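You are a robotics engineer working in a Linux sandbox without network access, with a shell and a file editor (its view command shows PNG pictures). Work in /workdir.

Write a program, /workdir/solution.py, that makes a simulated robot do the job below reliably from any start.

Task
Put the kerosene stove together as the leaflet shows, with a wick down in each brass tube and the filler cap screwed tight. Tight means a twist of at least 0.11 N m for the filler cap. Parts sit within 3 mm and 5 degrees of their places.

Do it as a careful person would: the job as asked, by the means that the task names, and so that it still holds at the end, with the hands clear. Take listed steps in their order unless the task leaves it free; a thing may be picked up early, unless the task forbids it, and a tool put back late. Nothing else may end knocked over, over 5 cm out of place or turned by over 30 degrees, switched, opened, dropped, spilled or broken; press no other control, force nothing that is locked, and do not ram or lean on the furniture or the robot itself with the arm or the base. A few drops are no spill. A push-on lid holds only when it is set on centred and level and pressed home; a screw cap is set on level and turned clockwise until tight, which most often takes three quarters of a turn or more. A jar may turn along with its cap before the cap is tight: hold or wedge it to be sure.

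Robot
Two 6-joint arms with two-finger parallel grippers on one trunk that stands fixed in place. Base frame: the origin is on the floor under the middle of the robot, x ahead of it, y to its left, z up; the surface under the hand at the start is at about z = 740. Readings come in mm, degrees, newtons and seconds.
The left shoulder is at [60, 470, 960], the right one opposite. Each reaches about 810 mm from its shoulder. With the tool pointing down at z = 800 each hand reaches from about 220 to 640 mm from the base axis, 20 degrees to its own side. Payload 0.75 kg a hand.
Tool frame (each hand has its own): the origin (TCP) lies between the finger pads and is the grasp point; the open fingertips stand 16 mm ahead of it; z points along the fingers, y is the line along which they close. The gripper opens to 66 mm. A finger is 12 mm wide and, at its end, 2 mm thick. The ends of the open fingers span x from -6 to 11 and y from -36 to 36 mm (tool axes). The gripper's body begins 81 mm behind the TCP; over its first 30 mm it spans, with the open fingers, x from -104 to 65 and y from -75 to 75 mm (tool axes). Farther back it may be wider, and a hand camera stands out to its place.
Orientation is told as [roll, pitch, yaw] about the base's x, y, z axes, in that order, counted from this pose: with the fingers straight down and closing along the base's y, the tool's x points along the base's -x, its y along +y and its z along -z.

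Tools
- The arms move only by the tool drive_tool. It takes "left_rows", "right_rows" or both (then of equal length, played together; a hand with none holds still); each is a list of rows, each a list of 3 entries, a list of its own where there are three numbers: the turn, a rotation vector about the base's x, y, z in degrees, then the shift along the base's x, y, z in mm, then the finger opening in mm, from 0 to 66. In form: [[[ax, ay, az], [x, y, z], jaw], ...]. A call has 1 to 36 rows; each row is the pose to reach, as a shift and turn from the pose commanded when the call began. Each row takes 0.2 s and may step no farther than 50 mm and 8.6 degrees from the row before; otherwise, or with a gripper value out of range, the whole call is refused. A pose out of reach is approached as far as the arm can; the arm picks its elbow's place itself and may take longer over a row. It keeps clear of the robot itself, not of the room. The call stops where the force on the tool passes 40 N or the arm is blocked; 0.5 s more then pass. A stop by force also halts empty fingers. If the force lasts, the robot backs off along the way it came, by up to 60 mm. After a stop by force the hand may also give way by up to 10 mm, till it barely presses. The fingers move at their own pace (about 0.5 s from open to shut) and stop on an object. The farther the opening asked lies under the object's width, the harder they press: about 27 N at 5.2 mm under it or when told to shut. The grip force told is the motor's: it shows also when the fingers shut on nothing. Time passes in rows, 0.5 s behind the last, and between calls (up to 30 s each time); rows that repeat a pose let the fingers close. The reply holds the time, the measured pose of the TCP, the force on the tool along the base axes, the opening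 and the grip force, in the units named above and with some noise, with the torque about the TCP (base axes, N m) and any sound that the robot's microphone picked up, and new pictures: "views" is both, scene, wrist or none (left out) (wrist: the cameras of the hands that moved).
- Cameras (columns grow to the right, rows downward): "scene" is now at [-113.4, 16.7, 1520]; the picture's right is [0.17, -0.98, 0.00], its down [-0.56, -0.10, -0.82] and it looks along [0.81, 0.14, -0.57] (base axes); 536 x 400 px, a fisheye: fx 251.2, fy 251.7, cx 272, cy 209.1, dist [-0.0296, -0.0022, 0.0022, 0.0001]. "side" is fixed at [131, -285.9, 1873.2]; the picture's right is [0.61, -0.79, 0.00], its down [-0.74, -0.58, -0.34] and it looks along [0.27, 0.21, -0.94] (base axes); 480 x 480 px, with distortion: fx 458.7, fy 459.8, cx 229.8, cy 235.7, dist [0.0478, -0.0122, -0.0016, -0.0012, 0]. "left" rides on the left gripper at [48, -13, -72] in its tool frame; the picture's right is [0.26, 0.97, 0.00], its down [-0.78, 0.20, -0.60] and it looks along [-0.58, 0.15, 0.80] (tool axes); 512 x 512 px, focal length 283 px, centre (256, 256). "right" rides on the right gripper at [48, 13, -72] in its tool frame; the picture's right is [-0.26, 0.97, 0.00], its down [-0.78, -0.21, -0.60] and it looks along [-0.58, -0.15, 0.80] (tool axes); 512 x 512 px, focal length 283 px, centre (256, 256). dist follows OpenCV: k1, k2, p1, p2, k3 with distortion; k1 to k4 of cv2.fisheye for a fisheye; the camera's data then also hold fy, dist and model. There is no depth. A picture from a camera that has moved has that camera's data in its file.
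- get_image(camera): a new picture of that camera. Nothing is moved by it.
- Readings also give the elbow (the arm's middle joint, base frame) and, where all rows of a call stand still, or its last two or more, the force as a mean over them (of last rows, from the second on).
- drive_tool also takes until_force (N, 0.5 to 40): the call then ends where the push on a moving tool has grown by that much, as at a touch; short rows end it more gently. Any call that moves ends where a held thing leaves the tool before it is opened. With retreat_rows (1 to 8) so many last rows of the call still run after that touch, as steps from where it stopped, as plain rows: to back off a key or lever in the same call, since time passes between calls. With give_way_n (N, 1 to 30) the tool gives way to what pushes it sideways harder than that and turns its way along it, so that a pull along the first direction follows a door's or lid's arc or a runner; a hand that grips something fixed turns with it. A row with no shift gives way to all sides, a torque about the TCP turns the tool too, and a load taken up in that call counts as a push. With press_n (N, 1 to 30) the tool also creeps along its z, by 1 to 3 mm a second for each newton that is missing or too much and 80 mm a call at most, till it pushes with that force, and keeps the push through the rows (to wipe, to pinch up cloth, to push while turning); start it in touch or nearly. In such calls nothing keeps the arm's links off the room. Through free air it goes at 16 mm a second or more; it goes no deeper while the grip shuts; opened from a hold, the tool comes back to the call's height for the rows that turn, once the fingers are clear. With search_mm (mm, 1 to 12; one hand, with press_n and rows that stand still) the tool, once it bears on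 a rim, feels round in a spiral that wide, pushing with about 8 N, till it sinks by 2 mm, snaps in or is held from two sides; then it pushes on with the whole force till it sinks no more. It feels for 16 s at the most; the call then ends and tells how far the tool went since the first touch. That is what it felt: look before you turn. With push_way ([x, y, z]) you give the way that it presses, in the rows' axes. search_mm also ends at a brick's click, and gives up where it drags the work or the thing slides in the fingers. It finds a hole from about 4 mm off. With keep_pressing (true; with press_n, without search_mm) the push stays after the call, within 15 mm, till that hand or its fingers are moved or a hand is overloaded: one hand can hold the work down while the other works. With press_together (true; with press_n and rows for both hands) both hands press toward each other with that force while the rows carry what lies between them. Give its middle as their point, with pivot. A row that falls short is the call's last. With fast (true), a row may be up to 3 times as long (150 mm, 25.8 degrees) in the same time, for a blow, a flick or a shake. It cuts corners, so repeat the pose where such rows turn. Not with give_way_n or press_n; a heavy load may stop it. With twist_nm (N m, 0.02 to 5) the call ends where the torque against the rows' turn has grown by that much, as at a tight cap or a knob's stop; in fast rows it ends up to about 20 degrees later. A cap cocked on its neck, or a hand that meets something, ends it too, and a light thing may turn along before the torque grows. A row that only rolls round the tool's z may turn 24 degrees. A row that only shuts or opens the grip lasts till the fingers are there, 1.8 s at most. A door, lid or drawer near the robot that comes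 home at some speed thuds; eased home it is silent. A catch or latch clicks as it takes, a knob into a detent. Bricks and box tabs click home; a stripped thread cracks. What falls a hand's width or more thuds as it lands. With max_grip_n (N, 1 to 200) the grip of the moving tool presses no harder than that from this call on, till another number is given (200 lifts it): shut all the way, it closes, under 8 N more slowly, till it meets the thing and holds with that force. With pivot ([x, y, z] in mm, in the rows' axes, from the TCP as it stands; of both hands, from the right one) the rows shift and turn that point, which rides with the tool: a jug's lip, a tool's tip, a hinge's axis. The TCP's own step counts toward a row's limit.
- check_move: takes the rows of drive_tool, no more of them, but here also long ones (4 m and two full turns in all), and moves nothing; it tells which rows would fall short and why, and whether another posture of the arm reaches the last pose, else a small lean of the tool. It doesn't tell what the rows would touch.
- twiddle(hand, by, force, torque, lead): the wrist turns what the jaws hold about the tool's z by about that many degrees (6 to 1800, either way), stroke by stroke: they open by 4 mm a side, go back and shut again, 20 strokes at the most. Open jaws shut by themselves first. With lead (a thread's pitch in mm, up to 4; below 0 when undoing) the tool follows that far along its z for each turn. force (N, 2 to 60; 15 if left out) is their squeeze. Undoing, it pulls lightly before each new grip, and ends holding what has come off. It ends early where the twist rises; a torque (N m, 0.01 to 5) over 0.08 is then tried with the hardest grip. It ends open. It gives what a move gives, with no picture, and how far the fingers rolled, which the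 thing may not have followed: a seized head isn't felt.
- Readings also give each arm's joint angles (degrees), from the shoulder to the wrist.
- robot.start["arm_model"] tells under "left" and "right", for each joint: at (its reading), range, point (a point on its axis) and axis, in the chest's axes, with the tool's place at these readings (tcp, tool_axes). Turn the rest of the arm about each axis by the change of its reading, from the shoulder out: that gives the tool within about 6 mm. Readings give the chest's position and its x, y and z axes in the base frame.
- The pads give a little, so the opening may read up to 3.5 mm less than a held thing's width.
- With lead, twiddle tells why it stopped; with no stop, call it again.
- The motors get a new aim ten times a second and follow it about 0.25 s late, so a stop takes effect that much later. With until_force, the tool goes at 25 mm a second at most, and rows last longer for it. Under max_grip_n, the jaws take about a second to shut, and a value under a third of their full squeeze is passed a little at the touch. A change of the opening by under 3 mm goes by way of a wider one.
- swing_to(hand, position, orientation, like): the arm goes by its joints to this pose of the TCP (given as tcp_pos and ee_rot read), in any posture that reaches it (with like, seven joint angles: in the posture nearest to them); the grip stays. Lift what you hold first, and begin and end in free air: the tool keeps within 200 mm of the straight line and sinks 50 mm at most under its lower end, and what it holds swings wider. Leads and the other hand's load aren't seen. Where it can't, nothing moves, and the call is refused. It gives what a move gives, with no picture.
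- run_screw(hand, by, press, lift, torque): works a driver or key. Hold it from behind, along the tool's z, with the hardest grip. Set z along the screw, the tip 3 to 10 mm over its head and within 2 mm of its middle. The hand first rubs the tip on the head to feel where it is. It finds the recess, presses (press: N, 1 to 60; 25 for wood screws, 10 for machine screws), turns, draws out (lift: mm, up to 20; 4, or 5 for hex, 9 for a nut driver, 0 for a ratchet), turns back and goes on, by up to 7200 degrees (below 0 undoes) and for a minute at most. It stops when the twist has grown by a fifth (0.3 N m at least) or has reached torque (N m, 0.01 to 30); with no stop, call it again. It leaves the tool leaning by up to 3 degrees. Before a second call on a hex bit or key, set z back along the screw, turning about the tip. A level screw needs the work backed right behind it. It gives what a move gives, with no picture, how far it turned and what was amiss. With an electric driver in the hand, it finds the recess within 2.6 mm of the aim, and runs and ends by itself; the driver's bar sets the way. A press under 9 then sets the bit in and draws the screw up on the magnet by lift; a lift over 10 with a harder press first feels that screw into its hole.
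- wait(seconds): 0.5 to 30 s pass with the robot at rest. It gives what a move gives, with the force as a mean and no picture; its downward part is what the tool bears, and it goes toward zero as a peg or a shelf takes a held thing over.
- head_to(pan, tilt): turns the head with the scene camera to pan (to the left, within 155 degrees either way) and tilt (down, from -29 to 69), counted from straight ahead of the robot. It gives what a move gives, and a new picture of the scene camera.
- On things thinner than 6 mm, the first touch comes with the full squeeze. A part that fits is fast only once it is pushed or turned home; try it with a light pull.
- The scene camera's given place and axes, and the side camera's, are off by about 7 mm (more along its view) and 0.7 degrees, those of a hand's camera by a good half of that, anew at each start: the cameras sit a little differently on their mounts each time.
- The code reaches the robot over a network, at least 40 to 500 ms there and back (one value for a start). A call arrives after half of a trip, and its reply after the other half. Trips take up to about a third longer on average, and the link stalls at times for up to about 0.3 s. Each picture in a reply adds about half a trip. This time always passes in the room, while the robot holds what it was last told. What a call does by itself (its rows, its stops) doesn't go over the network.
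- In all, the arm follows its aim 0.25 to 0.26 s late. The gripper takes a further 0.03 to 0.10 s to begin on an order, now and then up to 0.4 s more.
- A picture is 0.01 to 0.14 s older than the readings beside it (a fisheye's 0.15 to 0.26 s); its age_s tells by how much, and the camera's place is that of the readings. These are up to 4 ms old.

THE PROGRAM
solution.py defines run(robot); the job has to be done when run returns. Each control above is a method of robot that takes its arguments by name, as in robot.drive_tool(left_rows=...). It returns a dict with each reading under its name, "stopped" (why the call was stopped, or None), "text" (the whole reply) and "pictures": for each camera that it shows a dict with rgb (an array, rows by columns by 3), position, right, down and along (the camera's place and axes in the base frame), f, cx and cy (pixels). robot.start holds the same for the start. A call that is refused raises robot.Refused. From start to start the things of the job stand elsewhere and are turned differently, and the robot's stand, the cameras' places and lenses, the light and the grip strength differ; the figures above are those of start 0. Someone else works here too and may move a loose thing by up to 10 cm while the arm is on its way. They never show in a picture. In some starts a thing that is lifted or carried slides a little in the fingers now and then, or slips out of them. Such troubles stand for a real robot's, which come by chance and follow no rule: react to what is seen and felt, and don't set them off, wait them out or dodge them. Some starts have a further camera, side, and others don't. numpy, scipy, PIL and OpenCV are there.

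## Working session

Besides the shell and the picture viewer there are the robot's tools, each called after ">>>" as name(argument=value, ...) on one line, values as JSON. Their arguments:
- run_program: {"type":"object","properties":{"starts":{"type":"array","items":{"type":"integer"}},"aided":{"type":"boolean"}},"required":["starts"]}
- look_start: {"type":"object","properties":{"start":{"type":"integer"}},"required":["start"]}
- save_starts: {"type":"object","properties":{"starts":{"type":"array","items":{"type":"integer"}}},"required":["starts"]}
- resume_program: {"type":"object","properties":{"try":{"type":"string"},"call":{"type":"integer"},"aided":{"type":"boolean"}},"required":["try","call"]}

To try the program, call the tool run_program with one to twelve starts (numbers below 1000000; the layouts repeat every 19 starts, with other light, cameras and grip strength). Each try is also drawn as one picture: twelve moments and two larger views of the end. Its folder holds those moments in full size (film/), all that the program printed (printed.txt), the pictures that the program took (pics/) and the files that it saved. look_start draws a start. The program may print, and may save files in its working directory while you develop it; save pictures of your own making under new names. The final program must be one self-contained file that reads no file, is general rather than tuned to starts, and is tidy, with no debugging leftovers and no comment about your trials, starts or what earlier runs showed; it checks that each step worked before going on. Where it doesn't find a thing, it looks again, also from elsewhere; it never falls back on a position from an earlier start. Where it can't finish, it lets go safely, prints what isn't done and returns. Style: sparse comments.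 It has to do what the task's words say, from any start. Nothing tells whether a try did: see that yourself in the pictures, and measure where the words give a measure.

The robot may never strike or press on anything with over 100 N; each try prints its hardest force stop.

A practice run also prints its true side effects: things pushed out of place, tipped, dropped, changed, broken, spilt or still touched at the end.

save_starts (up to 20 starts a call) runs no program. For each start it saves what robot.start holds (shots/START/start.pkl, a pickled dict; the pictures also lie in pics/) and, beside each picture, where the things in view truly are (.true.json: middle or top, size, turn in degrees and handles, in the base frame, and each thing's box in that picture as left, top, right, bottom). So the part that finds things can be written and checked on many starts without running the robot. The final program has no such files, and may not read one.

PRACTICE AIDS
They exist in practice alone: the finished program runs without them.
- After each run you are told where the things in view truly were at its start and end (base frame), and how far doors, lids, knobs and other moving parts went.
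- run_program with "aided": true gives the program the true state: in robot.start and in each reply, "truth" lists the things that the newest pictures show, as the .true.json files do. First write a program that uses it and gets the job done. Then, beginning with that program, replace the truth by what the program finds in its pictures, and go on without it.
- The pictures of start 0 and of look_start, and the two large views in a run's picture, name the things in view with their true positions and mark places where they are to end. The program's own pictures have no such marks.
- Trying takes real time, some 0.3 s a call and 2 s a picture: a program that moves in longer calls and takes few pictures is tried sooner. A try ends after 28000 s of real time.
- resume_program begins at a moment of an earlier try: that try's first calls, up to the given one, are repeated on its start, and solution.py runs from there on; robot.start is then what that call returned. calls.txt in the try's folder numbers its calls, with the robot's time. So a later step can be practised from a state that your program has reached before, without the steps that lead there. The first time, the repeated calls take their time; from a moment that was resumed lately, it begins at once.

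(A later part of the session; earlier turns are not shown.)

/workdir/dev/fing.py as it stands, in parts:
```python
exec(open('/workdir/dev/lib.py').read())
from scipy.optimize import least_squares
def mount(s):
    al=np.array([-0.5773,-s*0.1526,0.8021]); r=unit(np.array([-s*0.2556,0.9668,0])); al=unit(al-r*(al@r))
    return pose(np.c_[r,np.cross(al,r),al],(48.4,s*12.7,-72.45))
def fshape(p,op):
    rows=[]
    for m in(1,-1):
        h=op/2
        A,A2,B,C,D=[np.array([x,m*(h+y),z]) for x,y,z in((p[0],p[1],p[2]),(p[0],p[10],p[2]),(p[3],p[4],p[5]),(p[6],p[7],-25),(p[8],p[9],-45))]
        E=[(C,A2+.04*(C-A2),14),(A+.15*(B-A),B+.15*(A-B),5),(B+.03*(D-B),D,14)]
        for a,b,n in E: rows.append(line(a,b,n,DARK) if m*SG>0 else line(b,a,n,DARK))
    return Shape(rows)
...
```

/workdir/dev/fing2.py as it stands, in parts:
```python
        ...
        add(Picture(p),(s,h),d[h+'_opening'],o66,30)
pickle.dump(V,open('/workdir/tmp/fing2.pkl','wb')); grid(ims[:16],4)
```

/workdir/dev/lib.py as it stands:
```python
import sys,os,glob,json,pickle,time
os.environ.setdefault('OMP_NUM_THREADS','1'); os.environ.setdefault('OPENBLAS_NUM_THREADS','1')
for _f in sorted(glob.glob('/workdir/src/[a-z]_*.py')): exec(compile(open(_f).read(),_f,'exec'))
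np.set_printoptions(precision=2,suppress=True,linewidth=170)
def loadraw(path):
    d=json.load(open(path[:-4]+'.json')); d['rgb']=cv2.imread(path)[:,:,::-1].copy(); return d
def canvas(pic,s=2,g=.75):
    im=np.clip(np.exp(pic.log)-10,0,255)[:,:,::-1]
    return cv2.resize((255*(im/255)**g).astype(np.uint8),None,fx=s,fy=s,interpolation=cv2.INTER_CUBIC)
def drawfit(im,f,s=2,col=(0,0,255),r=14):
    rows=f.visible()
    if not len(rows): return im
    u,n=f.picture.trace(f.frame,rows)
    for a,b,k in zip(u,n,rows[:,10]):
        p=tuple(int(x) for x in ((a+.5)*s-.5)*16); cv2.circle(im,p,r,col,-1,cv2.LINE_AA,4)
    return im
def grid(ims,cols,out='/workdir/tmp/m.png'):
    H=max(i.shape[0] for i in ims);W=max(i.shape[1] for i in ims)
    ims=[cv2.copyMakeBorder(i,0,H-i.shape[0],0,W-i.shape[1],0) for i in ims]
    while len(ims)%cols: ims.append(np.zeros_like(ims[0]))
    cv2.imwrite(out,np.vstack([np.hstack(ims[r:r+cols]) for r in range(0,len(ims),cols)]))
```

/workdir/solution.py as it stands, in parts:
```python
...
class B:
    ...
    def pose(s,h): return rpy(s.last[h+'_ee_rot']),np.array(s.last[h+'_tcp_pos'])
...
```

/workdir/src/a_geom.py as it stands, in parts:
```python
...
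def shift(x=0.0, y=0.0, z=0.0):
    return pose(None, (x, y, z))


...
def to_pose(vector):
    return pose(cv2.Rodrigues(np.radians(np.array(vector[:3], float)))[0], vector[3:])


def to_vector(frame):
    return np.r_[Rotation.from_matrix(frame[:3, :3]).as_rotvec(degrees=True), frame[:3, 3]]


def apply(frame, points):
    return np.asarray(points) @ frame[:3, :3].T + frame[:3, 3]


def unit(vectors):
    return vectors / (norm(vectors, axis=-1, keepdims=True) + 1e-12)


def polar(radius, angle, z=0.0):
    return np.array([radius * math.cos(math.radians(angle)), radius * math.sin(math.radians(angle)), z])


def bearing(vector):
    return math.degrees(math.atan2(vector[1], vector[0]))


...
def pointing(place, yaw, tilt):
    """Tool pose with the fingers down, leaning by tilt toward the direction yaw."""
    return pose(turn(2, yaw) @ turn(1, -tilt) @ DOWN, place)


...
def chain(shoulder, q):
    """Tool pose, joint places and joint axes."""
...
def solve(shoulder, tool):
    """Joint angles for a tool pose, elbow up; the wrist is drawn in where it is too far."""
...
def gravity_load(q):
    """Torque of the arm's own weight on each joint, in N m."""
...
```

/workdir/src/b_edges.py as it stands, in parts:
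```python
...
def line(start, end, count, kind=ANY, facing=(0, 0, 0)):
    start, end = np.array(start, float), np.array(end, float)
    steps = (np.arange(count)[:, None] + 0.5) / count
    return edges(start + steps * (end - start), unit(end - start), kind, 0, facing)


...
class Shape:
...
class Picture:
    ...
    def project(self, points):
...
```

View /workdir/tmp/m.png

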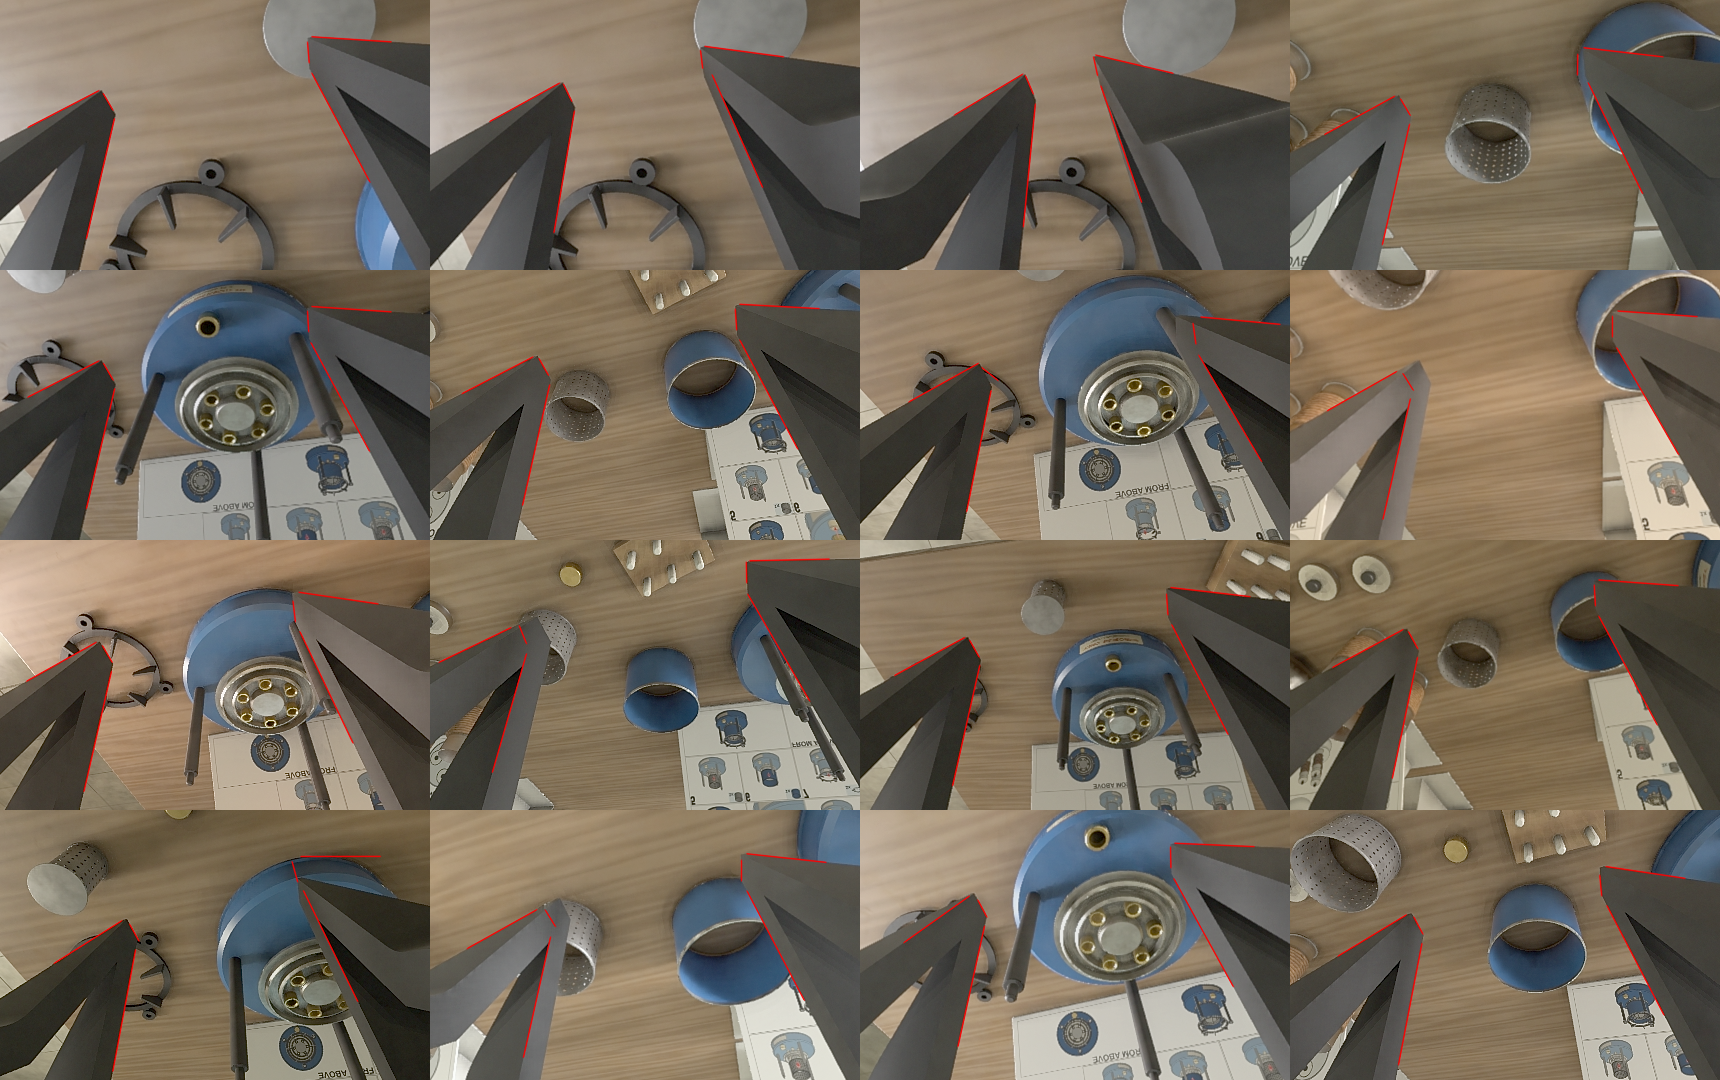

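```bash
cd /workdir; cat > dev/fing3.py <<'E'
exec(open('/workdir/dev/lib.py').read())
from scipy.optimize import least_squares
from scipy.sparse import lil_matrix
exec(open('/workdir/dev/fing.py').read().split('def fshape')[0].split('import least_squares')[1])
V=pickle.load(open('/workdir/tmp/fing2.pkl','rb')); keys=sorted({v[0] for v in V}); M=mount(1)
def lines(p,k):
    q=p[:12] if k=='f' or SYM else p[12:24]
    return [((q[0],q[1],10),(q[2],q[3],-15)),((10,q[4],q[5]),(0,q[6],q[7])),((q[8],q[9],5),(q[10],q[11],-35))]
def res(x):
    r=[]
    for key,op,L in V:
        i=keys.index(key); T=inv(M@to_pose(x[24+6*i:30+6*i]))
        for k,m in(('f',-1),('n',1)):
            for j,((a,b),(u,v,s)) in enumerate(zip(lines(x,k),L[k])):
                P=apply(T,[(c[0],m*(op/2+c[1]),c[2]) for c in(a,b)]); P=P[:,:2]/P[:,2:]*283.4+255.5; t=unit(P[1]-P[0]); n=np.array([t[1],-t[0]])
                w=0 if (k=='n' and (op<30 and j>0 or op<50 and j==2)) else 1
                r+=[w*(u-P[0])@n,w*(v-P[0])@n]
    return np.r_[r,(x[24:].reshape(-1,6)/[.5,.5,.5,4,4,4]).ravel()*.3,(x[:24]-x0[:24])*.01]
def solveit(x):
    for sc in (4,4,2,2,1,1,.7,.5,.5,.5):
        r=res(x); n=len(V)*12; J=np.zeros((len(r),len(x)))
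        for j in range(24):
            d=x.copy(); d[j]+=1e-3; J[:,j]=(res(d)-r)/1e-3
        own=np.r_[np.repeat([keys.index(v[0]) for v in V],12),np.repeat(np.arange(len(keys)),6),[-1]*24]
        for j in range(6):
            d=x.copy(); d[24+j::6]+=1e-3; g=(res(d)-r)/1e-3; ok=np.where(own>=0)[0]; J[ok,24+6*own[ok]+j]=g[ok]
        w=np.ones(len(r)); w[:n]=1/(1+(r[:n]/sc)**2); x=x-np.linalg.solve(J.T@(J*w[:,None]),J.T@(w*r))
    return x
for SYM in(True,False):
    x0=np.r_[np.tile([12,2,17,12,0,12,0,12,0,0,-12,0],2),np.zeros(6*len(keys))].astype(float)
    x=solveit(x0.copy()); r=res(x)[:len(V)*12].reshape(-1,12); good=np.abs(r).max(1)<1.5
    print(SYM,x[:24].reshape(2,12),'good',good.sum(),'med',np.median(r,0),np.median(np.abs(r),0)); print(r[:3])
    D=x[24:].reshape(-1,6); gk=[keys.index(v[0]) for v,g in zip(V,good) if g]
    if gk: print('mean',D[gk].mean(0),'sd',D[gk].std(0),'norm',np.round(norm(D[gk,3:],axis=1),1), D[keys.index((0,'right'))])
E
python3 dev/fing3.py
```

```text
True [[ 10.37   4.13  15.6   14.44  -0.01  13.79  -0.26  13.29  -2.68   0.57 -17.04   4.55]
 [ 12.     2.    17.    12.     0.    12.     0.    12.     0.     0.   -12.     0.  ]] good 50 med [ 0.   -0.01  0.02 -0.01 -0.   -0.01 -0.   -0.01  0.   -0.02  0.   -0.01] [0.1  0.09 0.1  0.12 0.15 0.11 0.11 0.07 0.13 0.2  0.21 0.1 ]
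[[-0.08 -0.08 -0.15 -0.03 -0.09  0.09  0.23 -0.06 -0.16  0.24  0.3   0.15]
 [ 0.08 -0.02  0.14 -0.16 -0.08  0.   -0.14 -0.17  0.24 -0.08  0.    0.  ]
 [ 0.08  0.13 -0.04  0.06 -0.24 -0.28 -0.67  0.01  0.    0.    0.    0.  ]]
mean [-0.05  0.02  0.08  0.19  0.57 -1.14] sd [0.24 0.31 0.33 2.45 2.31 4.12] norm [ 7.   7.   7.   7.   3.3  6.8  4.1  3.5  4.7  4.   3.1  7.2  9.6  3.8  4.3  5.6 10.1  5.4  5.1  6.9  4.3  5.4  3.3  4.4  3.5  7.9  4.4  5.   8.1  4.6  4.6  5.5  4.3
  4.5  7.3  6.1  0.6  2.8  4.4  2.2  3.6  2.   5.3  2.9  4.   8.8  6.1  3.1  6.3  5.5] [-0.08  0.09  0.21  2.69 -0.71  6.4 ]
False [[  9.38   7.64  15.24  15.39   0.34  14.3    0.45  14.55  -2.72   0.59 -13.93   2.45]
 [ 10.84   2.9   16.14  13.06  -0.59  11.93  -0.27  13.72  -3.5    0.79 -13.45   3.17]] good 50 med [-0.    0.01  0.02  0.01  0.01 -0.01 -0.01 -0.01  0.02  0.01 -0.    0.  ] [0.12 0.08 0.11 0.13 0.16 0.12 0.15 0.09 0.14 0.23 0.22 0.13]
[[-0.27 -0.04 -0.32 -0.22 -0.06  0.66  0.22 -0.09 -0.18  0.28  0.33 -0.07]
 [ 0.14  0.01  0.08 -0.06 -0.02 -0.94 -0.04 -0.05  1.    0.05  0.    0.  ]
 [ 0.58  0.17  0.05  0.52 -0.08 -2.9  -0.33  0.54  0.    0.    0.    0.  ]]
mean [-0.06  0.19 -0.03 -0.24  0.58 -1.18] sd [0.27 0.35 0.34 2.11 2.23 3.96] norm [6.7 6.7 6.7 2.9 6.  4.  3.3 4.4 3.7 3.  1.2 6.7 9.4 3.5 3.8 5.6 9.9 5.3 5.  6.9 3.6 5.3 3.1 3.9 3.5 7.6 4.4 4.8 8.  4.3 4.3 5.5 4.4 4.6 7.3 5.1 0.6 2.9 3.7 2.2 3.6 2.
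 5.2 2.5 4.1 8.6 5.8 2.8 6.1 5.3] [-0.05  0.47  0.08  1.98 -0.6   6.42]
```

```bash
cd /workdir; cat > src/d_hand.py <<'E'
# ---------------------------------------------------------------- the hand

def camera_mount(side):
    right = unit(np.array([-0.2556 * side, 0.9668, 0]))
    along = np.array([-0.5773, -0.1526 * side, 0.8021])
    along = unit(along - right * (along @ right))
    return pose(np.c_[right, np.cross(along, right), along], (48.4, 12.7 * side, -72.45))


def finger_shape(opening):
    rows = []
    for way in (1, -1):
        for start, end, count in (((16.4, 16.1, -19), (9.95, 3.3, 12), 18), ((8.5, 0, 13.7), (1.3, -0.2, 13.4), 8),
                                  ((-0.2, -0.1, 12), (-17, 4.55, -35), 18)):
            ends = [(x, way * (opening / 2 + y), z) for x, y, z in (start, end)]
            rows.append(line(*ends[::-way], count, COOL))
    return Shape(rows)


# Cross sections of a finger: z, lowest and highest x, thickness.
FINGER = np.array([(15, 0, 10, 2.5), (-28, -15, 18.5, 20), (-50, -23, 25, 42), (-80, -23, 25, 42)])


def finger_corners(section, opening, way):
    z, low, high, thick = section
    return [(x, way * (opening / 2 + y), z) for x in (low, high) for y in (0, thick)]


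def cover_fingers(picture, tool_in_camera, opening):
    for way, k in itertools.product((1, -1), (0, 1)):
        corners = finger_corners(FINGER[k], opening, way) + finger_corners(FINGER[k + 1], opening, way)
        points = apply(tool_in_camera, corners)
        points[:, 2] = np.maximum(points[:, 2], 6)
        hull = cv2.convexHull(np.round(picture.project(points)).astype(np.int32))
        cv2.fillConvexPoly(picture.free, hull, 0)
        cv2.polylines(picture.free, [hull], True, 0, 7)


def hand_balls(side, opening):
    """Balls (x, y, z, r) that cover fingers, rail, body, camera housing and camera."""
    balls = []
    for way, z in itertools.product((1, -1), (15, 8, 0, -10, -20, -30, -42, -55, -68)):
        section = [np.interp(-z, -FINGER[:, 0], column) for column in FINGER.T]
        section[3] = min(section[3], 28)
        balls += [(*corner, 0.5) for corner in finger_corners(section, opening, way)]
        balls.append(((section[1] + section[2]) / 2, way * (opening / 2 + section[3]), z, 0.5))
    balls += [(x, y, z, 4) for x in (-17, 0, 17) for y in np.linspace(-71, 71, 11) for z in (-82, -106)]
    balls += [(x, y, z, 6) for x in range(-98, -20, 18) for y in (-17, 17) for z in (-90, -125)]
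    balls += [(0, 0, z, 38) for z in (-125, -155, -185, -210)]
    balls += [(56, 15 * side, -82, 15), (40, 10 * side, -100, 16)]
    return np.array(balls, float)


def gap(balls, solids):
    """Least distance between balls and upright cylinders."""
    x, y, r, low, high, hollow = np.asarray(solids, float).T
    out = np.hypot(balls[:, :1] - x, balls[:, 1:2] - y) - r
    out = np.where(hollow > 0, np.abs(out), out)
    up = np.maximum(low - balls[:, 2:3], balls[:, 2:3] - high)
    distance = np.hypot(np.maximum(out, 0), np.maximum(up, 0)) + np.minimum(np.maximum(out, up), 0)
    return float((distance - balls[:, 3:]).min())


E
cat > src/e_filter.py <<'E'
# ---------------------------------------------------------------- what is known

TABLE = 740.0


class Filter:
    """Kalman filter whose users each claim a slice of the state."""

    def __init__(self):
        self.x, self.cov = np.zeros(0), np.zeros((0, 0))

    def claim(self, sigmas):
        part = slice(len(self.x), len(self.x) + len(sigmas))
        self.x, self.cov = np.pad(self.x, (0, len(sigmas))), np.pad(self.cov, (0, len(sigmas)))
        self.fade(part, 0, sigmas)
        return part

    def fade(self, part, kept, sigmas):
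        self.x[part] *= kept
        self.cov[part] *= kept
        self.cov[:, part] *= kept
        self.loosen(part, np.multiply(sigmas, math.sqrt(1 - kept ** 2)))

    def loosen(self, part, sigmas):
        self.cov[part, part] += np.diag(np.square(sigmas))

    def linearize(self, predict, parts, x):
        frame = predict(x)
        back, slope = inv(frame), np.zeros((6, len(x)))
        for i in itertools.chain(*(range(part.start, part.stop) for part in parts)):
            nudged = x.copy()
            nudged[i] += 1e-3
            step = back @ predict(nudged)
            slope[:, i] = np.r_[np.degrees([step[2, 1], step[0, 2], step[1, 0]]), step[:3, 3]] / 1e-3
        return frame, slope

    def expect(self, predict, parts):
        frame, slope = self.linearize(predict, parts, self.x)
        return frame, slope @ self.cov @ slope.T

    def update(self, predict, parts, fit):
        soften = inv(np.eye(6) + fit.information @ np.diag([0.1, 0.1, 0.1, 0.15, 0.15, 0.15]) ** 2)
        information, pull, x = soften @ fit.information, soften @ fit.pull, self.x
        for _ in range(3):
            frame, slope = self.linearize(predict, parts, x)
            gain = self.cov @ slope.T @ inv(np.eye(6) + information @ slope @ self.cov @ slope.T)
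            x = self.x + gain @ (pull - information @ (to_vector(inv(fit.frame) @ frame) + slope @ (self.x - x)))
        cov = self.cov - gain @ information @ slope @ self.cov
        self.x, self.cov = x, (cov + cov.T) / 2


E
cat > src/f_arm.py <<'E'
# ---------------------------------------------------------------- an arm

class Arm:
    """Moves in true poses: it allows for the calibration error, the sag and the joints' friction."""
    WANDER = (0.25, 0.25, 0.25, 0.8, 0.8, 0.8)

    def __init__(self, robot, name, belief):
        self.robot, self.name, self.belief = robot, name, belief
        self.side = 1 if name == "right" else -1
        signs = np.array([self.side, 1, 1, self.side, 1, self.side])
        angles = np.delete(robot.start[name + "_joint angles"], 2) * signs
        self.shoulder = np.round((robot.start[name + "_tcp_pos"] - chain(np.zeros(3), angles)[0][:3, 3]) / 5) * 5
        self.errors = belief.claim([2] * 6 + [0, 0.15, 0.2, 1, 1, 0] + [0.3, 0.3, 0.3, 2, 2, 2])
        self.mount = belief.claim([0.35, 0.35, 0.35, 2.5, 2.5, 4.2])
        self.wander = belief.claim(self.WANDER)
        self.parts = [self.errors, self.mount, self.wander]
        self.q, self.jaw, self.held = angles, 66.0, None
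        self.band = np.array([np.zeros(6), (0.5, 0.8, 0.8, 0.5, 0.55, 0.7)]).T
        self.band_cov = np.tile(np.diag([0.5, 0.15]) ** 2, (6, 1, 1))
        self.read(robot.start)
        self.aim = self.command(self.q, 0)

    def read(self, reply):
        rot = Rotation.from_euler("xyz", reply[self.name + "_ee_rot"], degrees=True).as_matrix() @ DOWN
        self.read_pose(pose(rot, reply[self.name + "_tcp_pos"]))
        self.opening, self.grip = reply[self.name + "_opening"], reply[self.name + "_grip_force"]

    def read_pose(self, tool):
        q = solve(self.shoulder, tool)
        self.belief.fade(self.wander, math.exp(-norm((q - self.q) * (1, 1, 1, 0.5, 0.5, 0.5)) / 50), self.WANDER)
        self.q = q

    def tool(self, q=None, x=None):
        q, x = self.q if q is None else q, self.belief.x if x is None else x
        offsets, bending, base = x[self.errors].reshape(3, 6)
        reach = chain(np.zeros(3), q + offsets + bending * (gravity_load(q) - (0, 6.5, 3.8, 0, 0, 0)))[0]
        return shift(*self.shoulder) @ to_pose(base) @ reach @ to_pose(x[self.wander])

    def camera(self, x=None):
        """The camera in the tool's frame."""
        return camera_mount(self.side) @ to_pose((self.belief.x if x is None else x)[self.mount])

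    def joints(self, tool, rounds=3):
        """The readings at which the hand truly stands at this pose."""
        q = solve(self.shoulder, tool)
        for _ in range(rounds):
            q = solve(self.shoulder, chain(self.shoulder, q)[0] @ inv(self.tool(q)) @ tool)
        return q

    def command(self, q, way):
        sag = gravity_load(q) * (0, 0.13, 0.16, 0.3, 0.3, 0)
        return chain(self.shoulder, q - sag + self.band[:, 0] + way * self.band[:, 1])[0]

    def send(self, aims, **options):
        reply = None
        for first in range(0, len(aims), 36):
            batch = aims[first:first + 36]
            rows = [[Rotation.from_matrix(aim[:3, :3] @ self.aim[:3, :3].T).as_rotvec(degrees=True).tolist(),
                     (aim[:3, 3] - self.aim[:3, 3]).tolist(), float(self.jaw)] for aim in batch]
            reply = self.robot.drive_tool(**{self.name + "_rows": rows}, **options)
            self.read(reply)
            self.aim = batch[-1]
            if reply["stopped"]:
                self.aim = self.command(self.q, 0)
                self.band_cov[:, 0, 0] += 1
                return reply["stopped"]
        return None

    def follow(self, path, pace=30.0, touching=False, **options):
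        """Runs through joint poses, pushing each joint past its friction and relaxing it at the end."""
        steps, last = [], self.q
        for q in path:
            move = to_vector(inv(chain(self.shoulder, last)[0]) @ chain(self.shoulder, q)[0])
            size = max(norm(move[3:]), 6 * norm(move[:3]), 6 * np.abs(q - last).max())
            steps += list(np.linspace(last, q, int(size / pace) + 2)[1:])
            last = q
        before = steps[-2] if len(steps) > 1 else self.q
        steps[-1:] = [before + 0.6 * (last - before), before + 0.9 * (last - before), last]
        aims, way, previous, start = [], np.zeros(6), self.q, self.q
        for q in steps:
            moving = np.abs(q - previous) > 0.025
            way, previous = np.where(moving, np.sign(q - previous), way), np.where(moving, q, previous)
            aims.append(self.command(q, way))
        aims += [aims[-1], aims[-1], self.command(last, 0)]
        stopped = self.send(self.limit(aims), **options)
        if not stopped and not touching:
            self.learn(way, last - self.q, norm(last - start))
        return stopped

    def limit(self, aims):
        """Splits steps that are too long for one row."""
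        result, last = [], self.aim
        for aim in aims:
            move = to_vector(inv(last) @ aim)
            pieces = int(max(norm(move[:3]) / 8, norm(move[3:]) / 46)) + 1
            result += [last @ to_pose(move * i / pieces) for i in range(1, pieces)] + [aim]
            last = aim
        return result

    def learn(self, way, short, travel):
        self.band_cov += np.diag([0.02 ** 2 + (0.006 * travel) ** 2, 0.01 ** 2 + (0.001 * travel) ** 2])
        for j in np.flatnonzero(way):
            sense = np.array([1, way[j]])
            gain = self.band_cov[j] @ sense / (sense @ self.band_cov[j] @ sense + 0.04 ** 2)
            self.band[j] += gain * np.clip(short[j], -1.5, 1.5)
            self.band_cov[j] -= np.outer(gain, sense @ self.band_cov[j])
        self.band[:, 1] = np.clip(self.band[:, 1], 0.1, 1.4)

    def straight(self, goal, start=None):
        start = self.tool() if start is None else start
        rotation = Rotation.from_matrix(goal[:3, :3] @ start[:3, :3].T).as_rotvec()
        move = goal[:3, 3] - start[:3, 3]
        pieces = int(max(norm(move) / 20, np.degrees(norm(rotation)) / 6)) + 1
        return [self.joints(pose(Rotation.from_rotvec(rotation * t).as_matrix() @ start[:3, :3],
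                                 start[:3, 3] + move * t)) for t in np.arange(1, pieces + 1) / pieces]

    def settle(self, goal, within=0.5, tries=5):
        """Corrects until the readings put the hand at the goal."""
        for _ in range(tries):
            miss = to_vector(inv(goal) @ self.tool())
            if norm(miss[3:]) < within and norm(miss[:3]) < within:
                return True
            self.follow(self.straight(goal), 10)
        return False

    def set_jaw(self, opening, **options):
        self.jaw = opening
        self.send([self.aim] * 3, **options)


E
cat > dev/mk.py <<'E'
# python3 dev/mk.py [extra files...]: solution.py = src/* + extras (dev wrappers)
import sys,glob
s=''.join(open(f).read() for f in sorted(glob.glob('/workdir/src/[a-z]_*.py')))
for f in sys.argv[1:]: s+='\n\n'+open(f).read()
open('/workdir/solution.py','w').write(s.rstrip()+'\n')
E
cat > dev/collect.py <<'E'
import pickle
np.set_printoptions(precision=2,suppress=True,linewidth=170)
def run(robot):
    bel=Filter(); A={n:Arm(robot,n,bel) for n in('left','right')}; log=[]; mv=[]
    def go(a,T):
        q=a.joints(T); st=a.follow([q]); e=to_vector(inv(chain(a.shoulder,q)[0])@chain(a.shoulder,a.q)[0])
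        if st: print('STOP',st)
        return q,e
    def shot(c,tag):
        o=robot.get_image(camera=c); log.append((tag,c,o['pictures'][c],A[c].opening if c in A else 0,o.get('truth'))); return o
    for a in A.values():
        p=a.tool()[:3,3]; go(a,pointing((p[0],p[1],1060),0,10)); go(a,pointing((330,-a.side*520,1080),0,10))
    o=robot.head_to(pan=0,tilt=52); log.append(('scene','scene',o['pictures']['scene'],0,o['truth']))
    tr={t['name']:t for t in o['truth']+robot.start['truth']}
    rng=np.random.default_rng(int(tr['stove tank']['centre'][0]))
    def look(a,name,z,tilt,dyaw,tag,settle=False):
        if name not in tr: return
        c=np.array(tr[name]['centre'],float); az=bearing(c-a.shoulder); T=pointing((c[0],c[1],z),az+dyaw,tilt)
        for _ in range(60):
            if norm(T[:3,3]-HAND*T[:3,2]-a.shoulder)<585: break
            T[:3,3]-=polar(5,az)
        up=T.copy(); up[2,3]=max(z,1010)
        for _ in range(60):
            if norm(up[:3,3]-HAND*up[:3,2]-a.shoulder)<585: break
            up[:3,3]-=polar(5,az)
        a.follow([a.joints(up)]); q,e=go(a,T); es=[norm(e[3:])]
        if settle:
            for _ in range(4): q,e=go(a,T); es.append(norm(e[3:]))
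            print(a.name,tag,np.array(es),a.band.T.ravel())
        shot(a.name,tag)
        if z<1010: a.follow([a.joints(up)])
    for a in A.values():
        for k,(z,tilt,dy) in enumerate(((1080,10,0),(1000,25,35),(1000,20,-35),(990,40,0))): look(a,'stove tank',z,tilt,dy,'tank',k>0)
        for name,tag,z in(('wick block','block',870),('filler cap','cap',890),('narrow pierced sleeve','narrow',900),('wide pierced sleeve','wide',910),('heat shield','shield',920),('pan support','support',890)):
            if name in tr and (tr[name]['centre'][1]>0)==(a.side<0): look(a,name,z,rng.uniform(5,25),rng.uniform(-20,20),tag,tag=='block')
        go(a,pointing((330,-a.side*520,1080),0,10))
    pickle.dump(log,open('log.pkl','wb'))
E
python3 dev/mk.py dev/collect.py; python3 -c "import solution"
```

```text
(no output)
```

>>> run_program(starts=[1], aided=true)

```text
start 1: the program ran to its end; ended at 197 s after 89 calls; force stops 0; side effects: none; picture: runs/008_start1/film.png
truly, at the start (base frame, mm): stove tank middle [487.0, -101.0, 841.0], turned -180.0 degrees; stove wick middle [339.0, 184.0, 774.0], turned -106.0 degrees; stove wick middle [329.0, 149.0, 774.0], turned -106.0 degrees; stove wick middle [319.0, 114.0, 774.0], turned -106.0 degrees; stove wick middle [377.0, 173.0, 774.0], turned -106.0 degrees; stove wick middle [368.0, 138.0, 774.0], turned -106.0 degrees; stove wick middle [358.0, 103.0, 774.0], turned -106.0 degrees; narrow pierced sleeve middle [311.0, -153.0, 776.0], turned -46.0 degrees; wide pierced sleeve middle [521.0, 338.0, 778.0], turned 85.0 degrees; heat shield middle [510.0, 125.0, 786.0], turned 96.0 degrees; pan support middle [487.0, -346.0, 751.0], turned 89.0 degrees; filler cap middle [342.0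, 40.0, 748.0], turned 180.0 degrees; wick block middle [348.0, 144.0, 753.0], turned -106.0 degrees; leaflet middle [719.0, -78.0, 873.0], turned -90.0 degrees
truly, at the end (base frame, mm): stove tank middle [439.0, -81.0, 841.0], turned -179.0 degrees; stove wick middle [339.0, 184.0, 774.0], turned -106.0 degrees; stove wick middle [329.0, 149.0, 774.0], turned -106.0 degrees; stove wick middle [319.0, 114.0, 774.0], turned -106.0 degrees; stove wick middle [368.0, 138.0, 774.0], turned -106.0 degrees; stove wick middle [358.0, 103.0, 774.0], turned -106.0 degrees; narrow pierced sleeve middle [311.0, -153.0, 776.0], turned -46.0 degrees; wide pierced sleeve middle [521.0, 338.0, 778.0], turned 85.0 degrees; heat shield middle [510.0, 125.0, 786.0], turned 96.0 degrees; pan support middle [487.0, -346.0, 751.0], turned 89.0 degrees; filler cap middle [342.0, 40.0, 748.0], turned 180.0 degrees; steaming tube middle [455.0, 610.0, 802.0], turned -90.0 degrees; tube cap middle [344.0, 536.0, 755.0], turned -90.0 degrees; tube cap middle [332.0, 628.0, 755.0], turned -90.0 degrees; steaming tube middle [560.0, 580.0, 802.0], turned -90.0 degrees; tube cap middle [320.0, 720.0, 755.0], turned -90.0 degrees
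left tank [3.11 2.52 0.83 1.54 1.56] [ 0.05 -0.24  0.28 -0.03 -0.43  0.19  0.29  0.65  0.31  0.1   0.23  0.28]
left tank [1.01 1.34 1.92 2.34 2.5 ] [ 0.15  0.15 -0.51 -0.37  0.26  0.07  0.26  0.93  0.4   0.1   0.22  0.24]
left tank [0.45 1.13 2.47 1.67 2.02] [-0.03 -0.3  -0.01 -0.23 -0.1   0.15  0.3   0.72  0.36  0.1   0.5   0.26]
left block [2.82 2.42 1.62 1.62 0.88] [-0.   -0.18 -0.01 -0.22  0.06  0.25  0.3   0.55  0.42  0.13  0.16  0.1 ]
right tank [4.3  2.98 2.63 2.26 2.56] [-0.05  0.06 -0.48  0.13  0.32  0.04  0.25  0.65  0.69  0.18  0.65  0.33]
right tank [3.56 1.22 1.45 0.65 0.42] [ 0.04 -0.17 -0.04  0.02  0.02 -0.    0.26  0.7   0.4   0.12  0.3   0.17]
right tank [2.71 2.33 0.67 0.95 2.11] [-0.11 -0.14 -0.13  0.21  0.05 -0.27  0.21  0.78  0.41  0.18  0.1   0.22]
```

View /workdir/runs/008_start1/film.png

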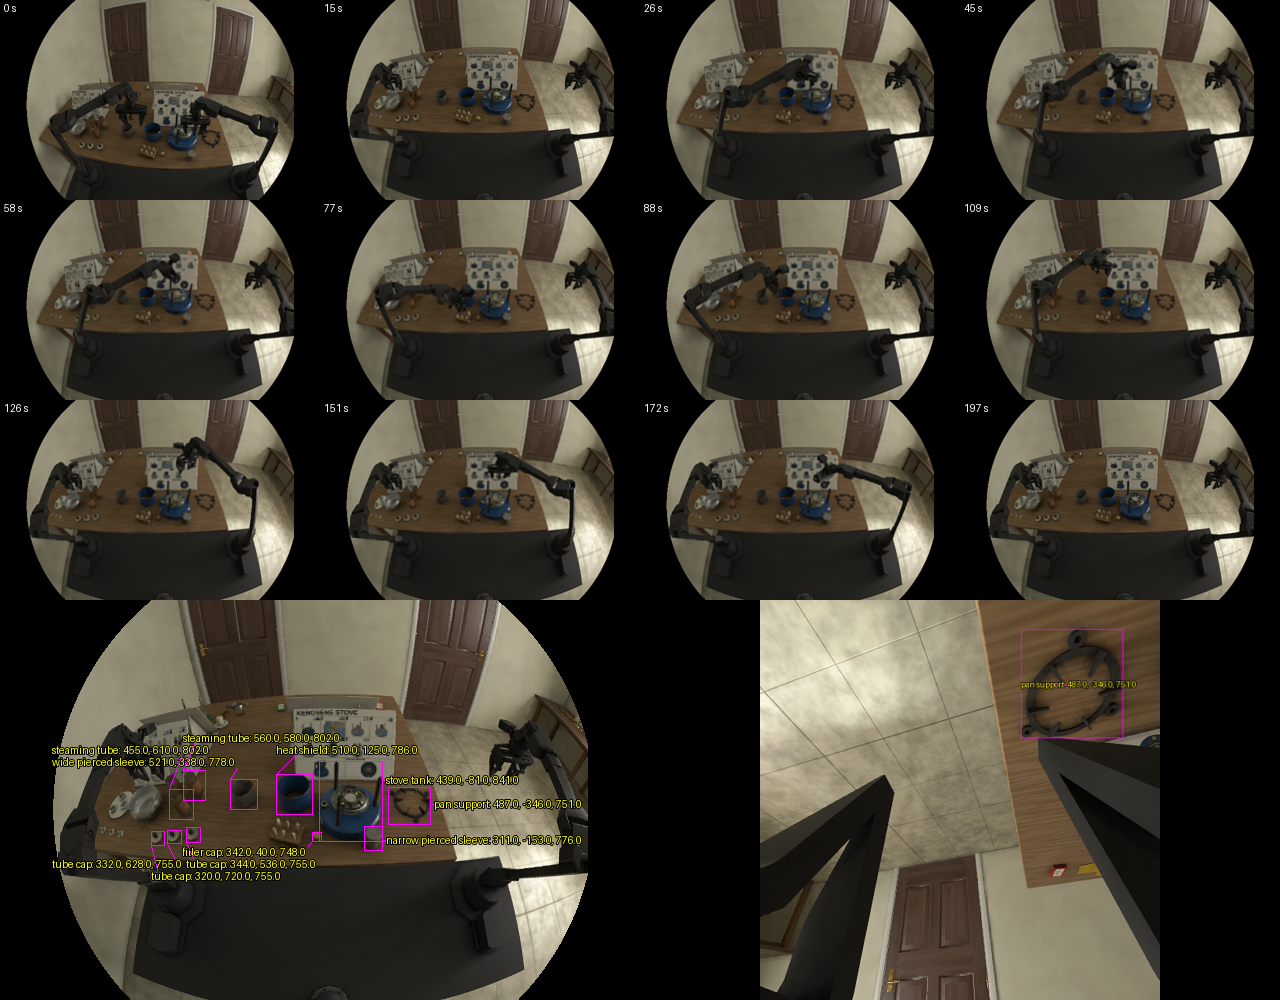

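```bash
cd /workdir; ls runs/008_start1; head -c 1500 runs/008_start1/calls.txt; python3 - <<'E'
import pickle
L=pickle.load(open('/workdir/runs/008_start1/log.pkl','rb'))
for tag,c,p,op,tr in L: print(tag,c,p['position'],[(t['centre'],t['yaw']) for t in tr if t['name']=='stove tank'])
print(repr(L[1][2]['right']),[t for t in L[0][4] if t['name']=='leaflet'])
E
```

```text
calls.txt
film
film.png
log.pkl
pics
printed.txt
solution.py
1 2.3 s drive_tool
2 6.9 s drive_tool
3 9.3 s drive_tool
4 13.8 s drive_tool
5 15.2 s head_to
6 20.3 s drive_tool
7 22.2 s drive_tool
8 22.4 s get_image
9 26.0 s drive_tool
10 28.0 s drive_tool
11 29.9 s drive_tool
12 31.8 s drive_tool
13 33.7 s drive_tool
14 35.7 s drive_tool
15 35.9 s get_image
16 37.9 s drive_tool
17 42.8 s drive_tool
18 44.7 s drive_tool
19 46.7 s drive_tool
20 48.6 s drive_tool
21 50.5 s drive_tool
22 52.5 s drive_tool
23 52.7 s get_image
24 54.7 s drive_tool
25 58.3 s drive_tool
26 60.3 s drive_tool
27 62.2 s drive_tool
28 64.1 s drive_tool
29 66.0 s drive_tool
30 68.0 s drive_tool
31 68.2 s get_image
32 70.2 s drive_tool
33 74.1 s drive_tool
34 77.1 s drive_tool
35 79.0 s drive_tool
36 80.9 s drive_tool
37 82.8 s drive_tool
38 84.8 s drive_tool
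39 85.0 s get_image
40 88.0 s drive_tool
41 90.6 s drive_tool
42 93.3 s drive_tool
43 93.5 s get_image
44 96.4 s drive_tool
45 100.5 s drive_tool
46 103.1 s drive_tool
47 103.3 s get_image
48 105.9 s drive_tool
49 109.2 s drive_tool
50 111.8 s drive_tool
51 112.0 s get_image
52 114.6 s drive_tool
53 119.4 s drive_tool
54 123.9 s drive_tool
55 125.8 s drive_tool
56 126.0 s get_image
57 129.7 s drive_tool
58 131.7 s drive_tool
59 133.7 s drive_tool
60 135.7 s drive_tool
61 137.6 s drive_tool
62 139.5 s drive_tool
63 139.8 s get_image
64 141.8 s drive_tool
65 146.9 s drive_tool
66 148.9 s drive_tool
67 150.8 s drive_tool
68 152.7 s drive_tool
69 154.6 s drive_tool
70 156.5 s drive_tool
71 156.8 s get_image
72 158.8scene scene [-1.2680e+02 -1.0000e-01  1.4932e+03] [([487.0, -101.0, 841.0], -180.0)]
tank left [ 327.5   89.8 1137.6] [([487.0, -101.0, 841.0], -180.0)]
tank left [ 348.7   -6.4 1045. ] [([487.0, -101.0, 841.0], -180.0)]
tank left [ 400.2   65.  1054.2] [([487.0, -101.0, 841.0], -180.0)]
tank left [ 407.5  -17.  1016.2] [([439.0, -81.0, 841.0], -179.0)]
block left [304.  194.4 926.9] [([439.0, -81.0, 841.0], -179.0)]
cap left [296.   97.2 939.7] [([439.0, -81.0, 841.0], -179.0)]
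wide left [460.8 342.4 974.6] [([439.0, -81.0, 841.0], -179.0)]
shield left [445.5 141.5 975.6] [([439.0, -81.0, 841.0], -179.0)]
tank right [ 403.8 -157.2 1141.2] [([439.0, -81.0, 841.0], -179.0)]
tank right [ 455.1 -171.2 1045.1] [([439.0, -81.0, 841.0], -179.0)]
tank right [ 415.5  -95.6 1051.5] [([439.0, -81.0, 841.0], -179.0)]
tank right [ 415.8 -145.6 1015. ] [([439.0, -81.0, 841.0], -179.0)]
narrow right [ 276.5 -199.8  965.5] [([439.0, -81.0, 841.0], -179.0)]
support right [ 425.2 -345.9  951.2] [([439.0, -81.0, 841.0], -179.0)]
array([ 0.6285,  0.7762, -0.0499]) []
```

```bash
cd /workdir; cat > dev/hyst.py <<'E'
import pickle
def run(robot):
    bel=Filter(); a=Arm(robot,'right',bel); log=[]
    p=a.tool()[:3,3]; a.follow([a.joints(pointing((p[0],p[1],1060),0,10))]); a.follow([a.joints(pointing((560,-650,1000),0,25))])
    r=robot.swing_to(hand='right',position=[620,-650,920],orientation=[0,-25,0]); a.aim=pointing((620,-650,920),0,25); q0=solve(a.shoulder,a.aim); a.read(r)
    def do(tag,ds):
        rows=[]
        for d in ds:
            aim=chain(a.shoulder,q0+d)[0]; rows.append([Rotation.from_matrix(aim[:3,:3]@a.aim[:3,:3].T).as_rotvec(degrees=True).tolist(),(aim[:3,3]-a.aim[:3,3]).tolist(),66])
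        r=robot.drive_tool(right_rows=rows); a.aim=aim; a.read(r); log.append((tag,r['clock'],ds[-1]*np.ones(6),a.q-q0,r['right_force'],r['right_torque']))
    S=np.array([1,1,-1,1,1,1.])
    for d in np.r_[np.arange(0,2,.15),np.arange(2,-2,-.15),np.arange(-2,1.01,.15)]: do('ramp',[d*S])
    for _ in range(14): do('hold',[d*S])
    for _ in range(6): do('hold2',[d*S]*15)
    c=d
    for amp in (.3,.5,.7,.9,1.1,1.3,-.3,-.5,-.7,-.9,-1.1,-1.3,-1.3,1.3,1.3):
        do('pulse%.1f'%amp,[(c+amp)*S]*4+[c*S])
    pickle.dump(log,open('log.pkl','wb'))
E
python3 dev/mk.py dev/hyst.py
```

```text
(no output)
```

>>> run_program(starts=[1], aided=true)

```text
start 1: the program ran to its end; ended at 128 s after 100 calls; force stops 0; side effects: none; picture: runs/009_start1/film.png
truly, at the start (base frame, mm): stove tank middle [487.0, -101.0, 841.0], turned -180.0 degrees; stove wick middle [339.0, 184.0, 774.0], turned -106.0 degrees; stove wick middle [329.0, 149.0, 774.0], turned -106.0 degrees; stove wick middle [319.0, 114.0, 774.0], turned -106.0 degrees; stove wick middle [377.0, 173.0, 774.0], turned -106.0 degrees; stove wick middle [368.0, 138.0, 774.0], turned -106.0 degrees; stove wick middle [358.0, 103.0, 774.0], turned -106.0 degrees; narrow pierced sleeve middle [311.0, -153.0, 776.0], turned -46.0 degrees; wide pierced sleeve middle [521.0, 338.0, 778.0], turned 85.0 degrees; heat shield middle [510.0, 125.0, 786.0], turned 96.0 degrees; pan support middle [487.0, -346.0, 751.0], turned 89.0 degrees; filler cap middle [342.0, 40.0, 748.0], turned 180.0 degrees; wick block middle [348.0, 144.0, 753.0], turned -106.0 degrees; leaflet middle [719.0, -78.0, 873.0], turned -90.0 degrees
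truly, at the end (base frame, mm): stove tank middle [487.0, -101.0, 841.0], turned -180.0 degrees; stove wick middle [339.0, 184.0, 774.0], turned -106.0 degrees; stove wick middle [329.0, 149.0, 774.0], turned -106.0 degrees; stove wick middle [319.0, 114.0, 774.0], turned -106.0 degrees; stove wick middle [377.0, 173.0, 774.0], turned -106.0 degrees; stove wick middle [368.0, 138.0, 774.0], turned -106.0 degrees; stove wick middle [358.0, 103.0, 774.0], turned -106.0 degrees; narrow pierced sleeve middle [311.0, -153.0, 776.0], turned -46.0 degrees; wide pierced sleeve middle [521.0, 338.0, 778.0], turned 85.0 degrees; heat shield middle [510.0, 125.0, 786.0], turned 96.0 degrees; pan support middle [487.0, -346.0, 751.0], turned 89.0 degrees; filler cap middle [342.0, 40.0, 748.0], turned 180.0 degrees; wick block middle [348.0, 144.0, 753.0], turned -106.0 degrees
```

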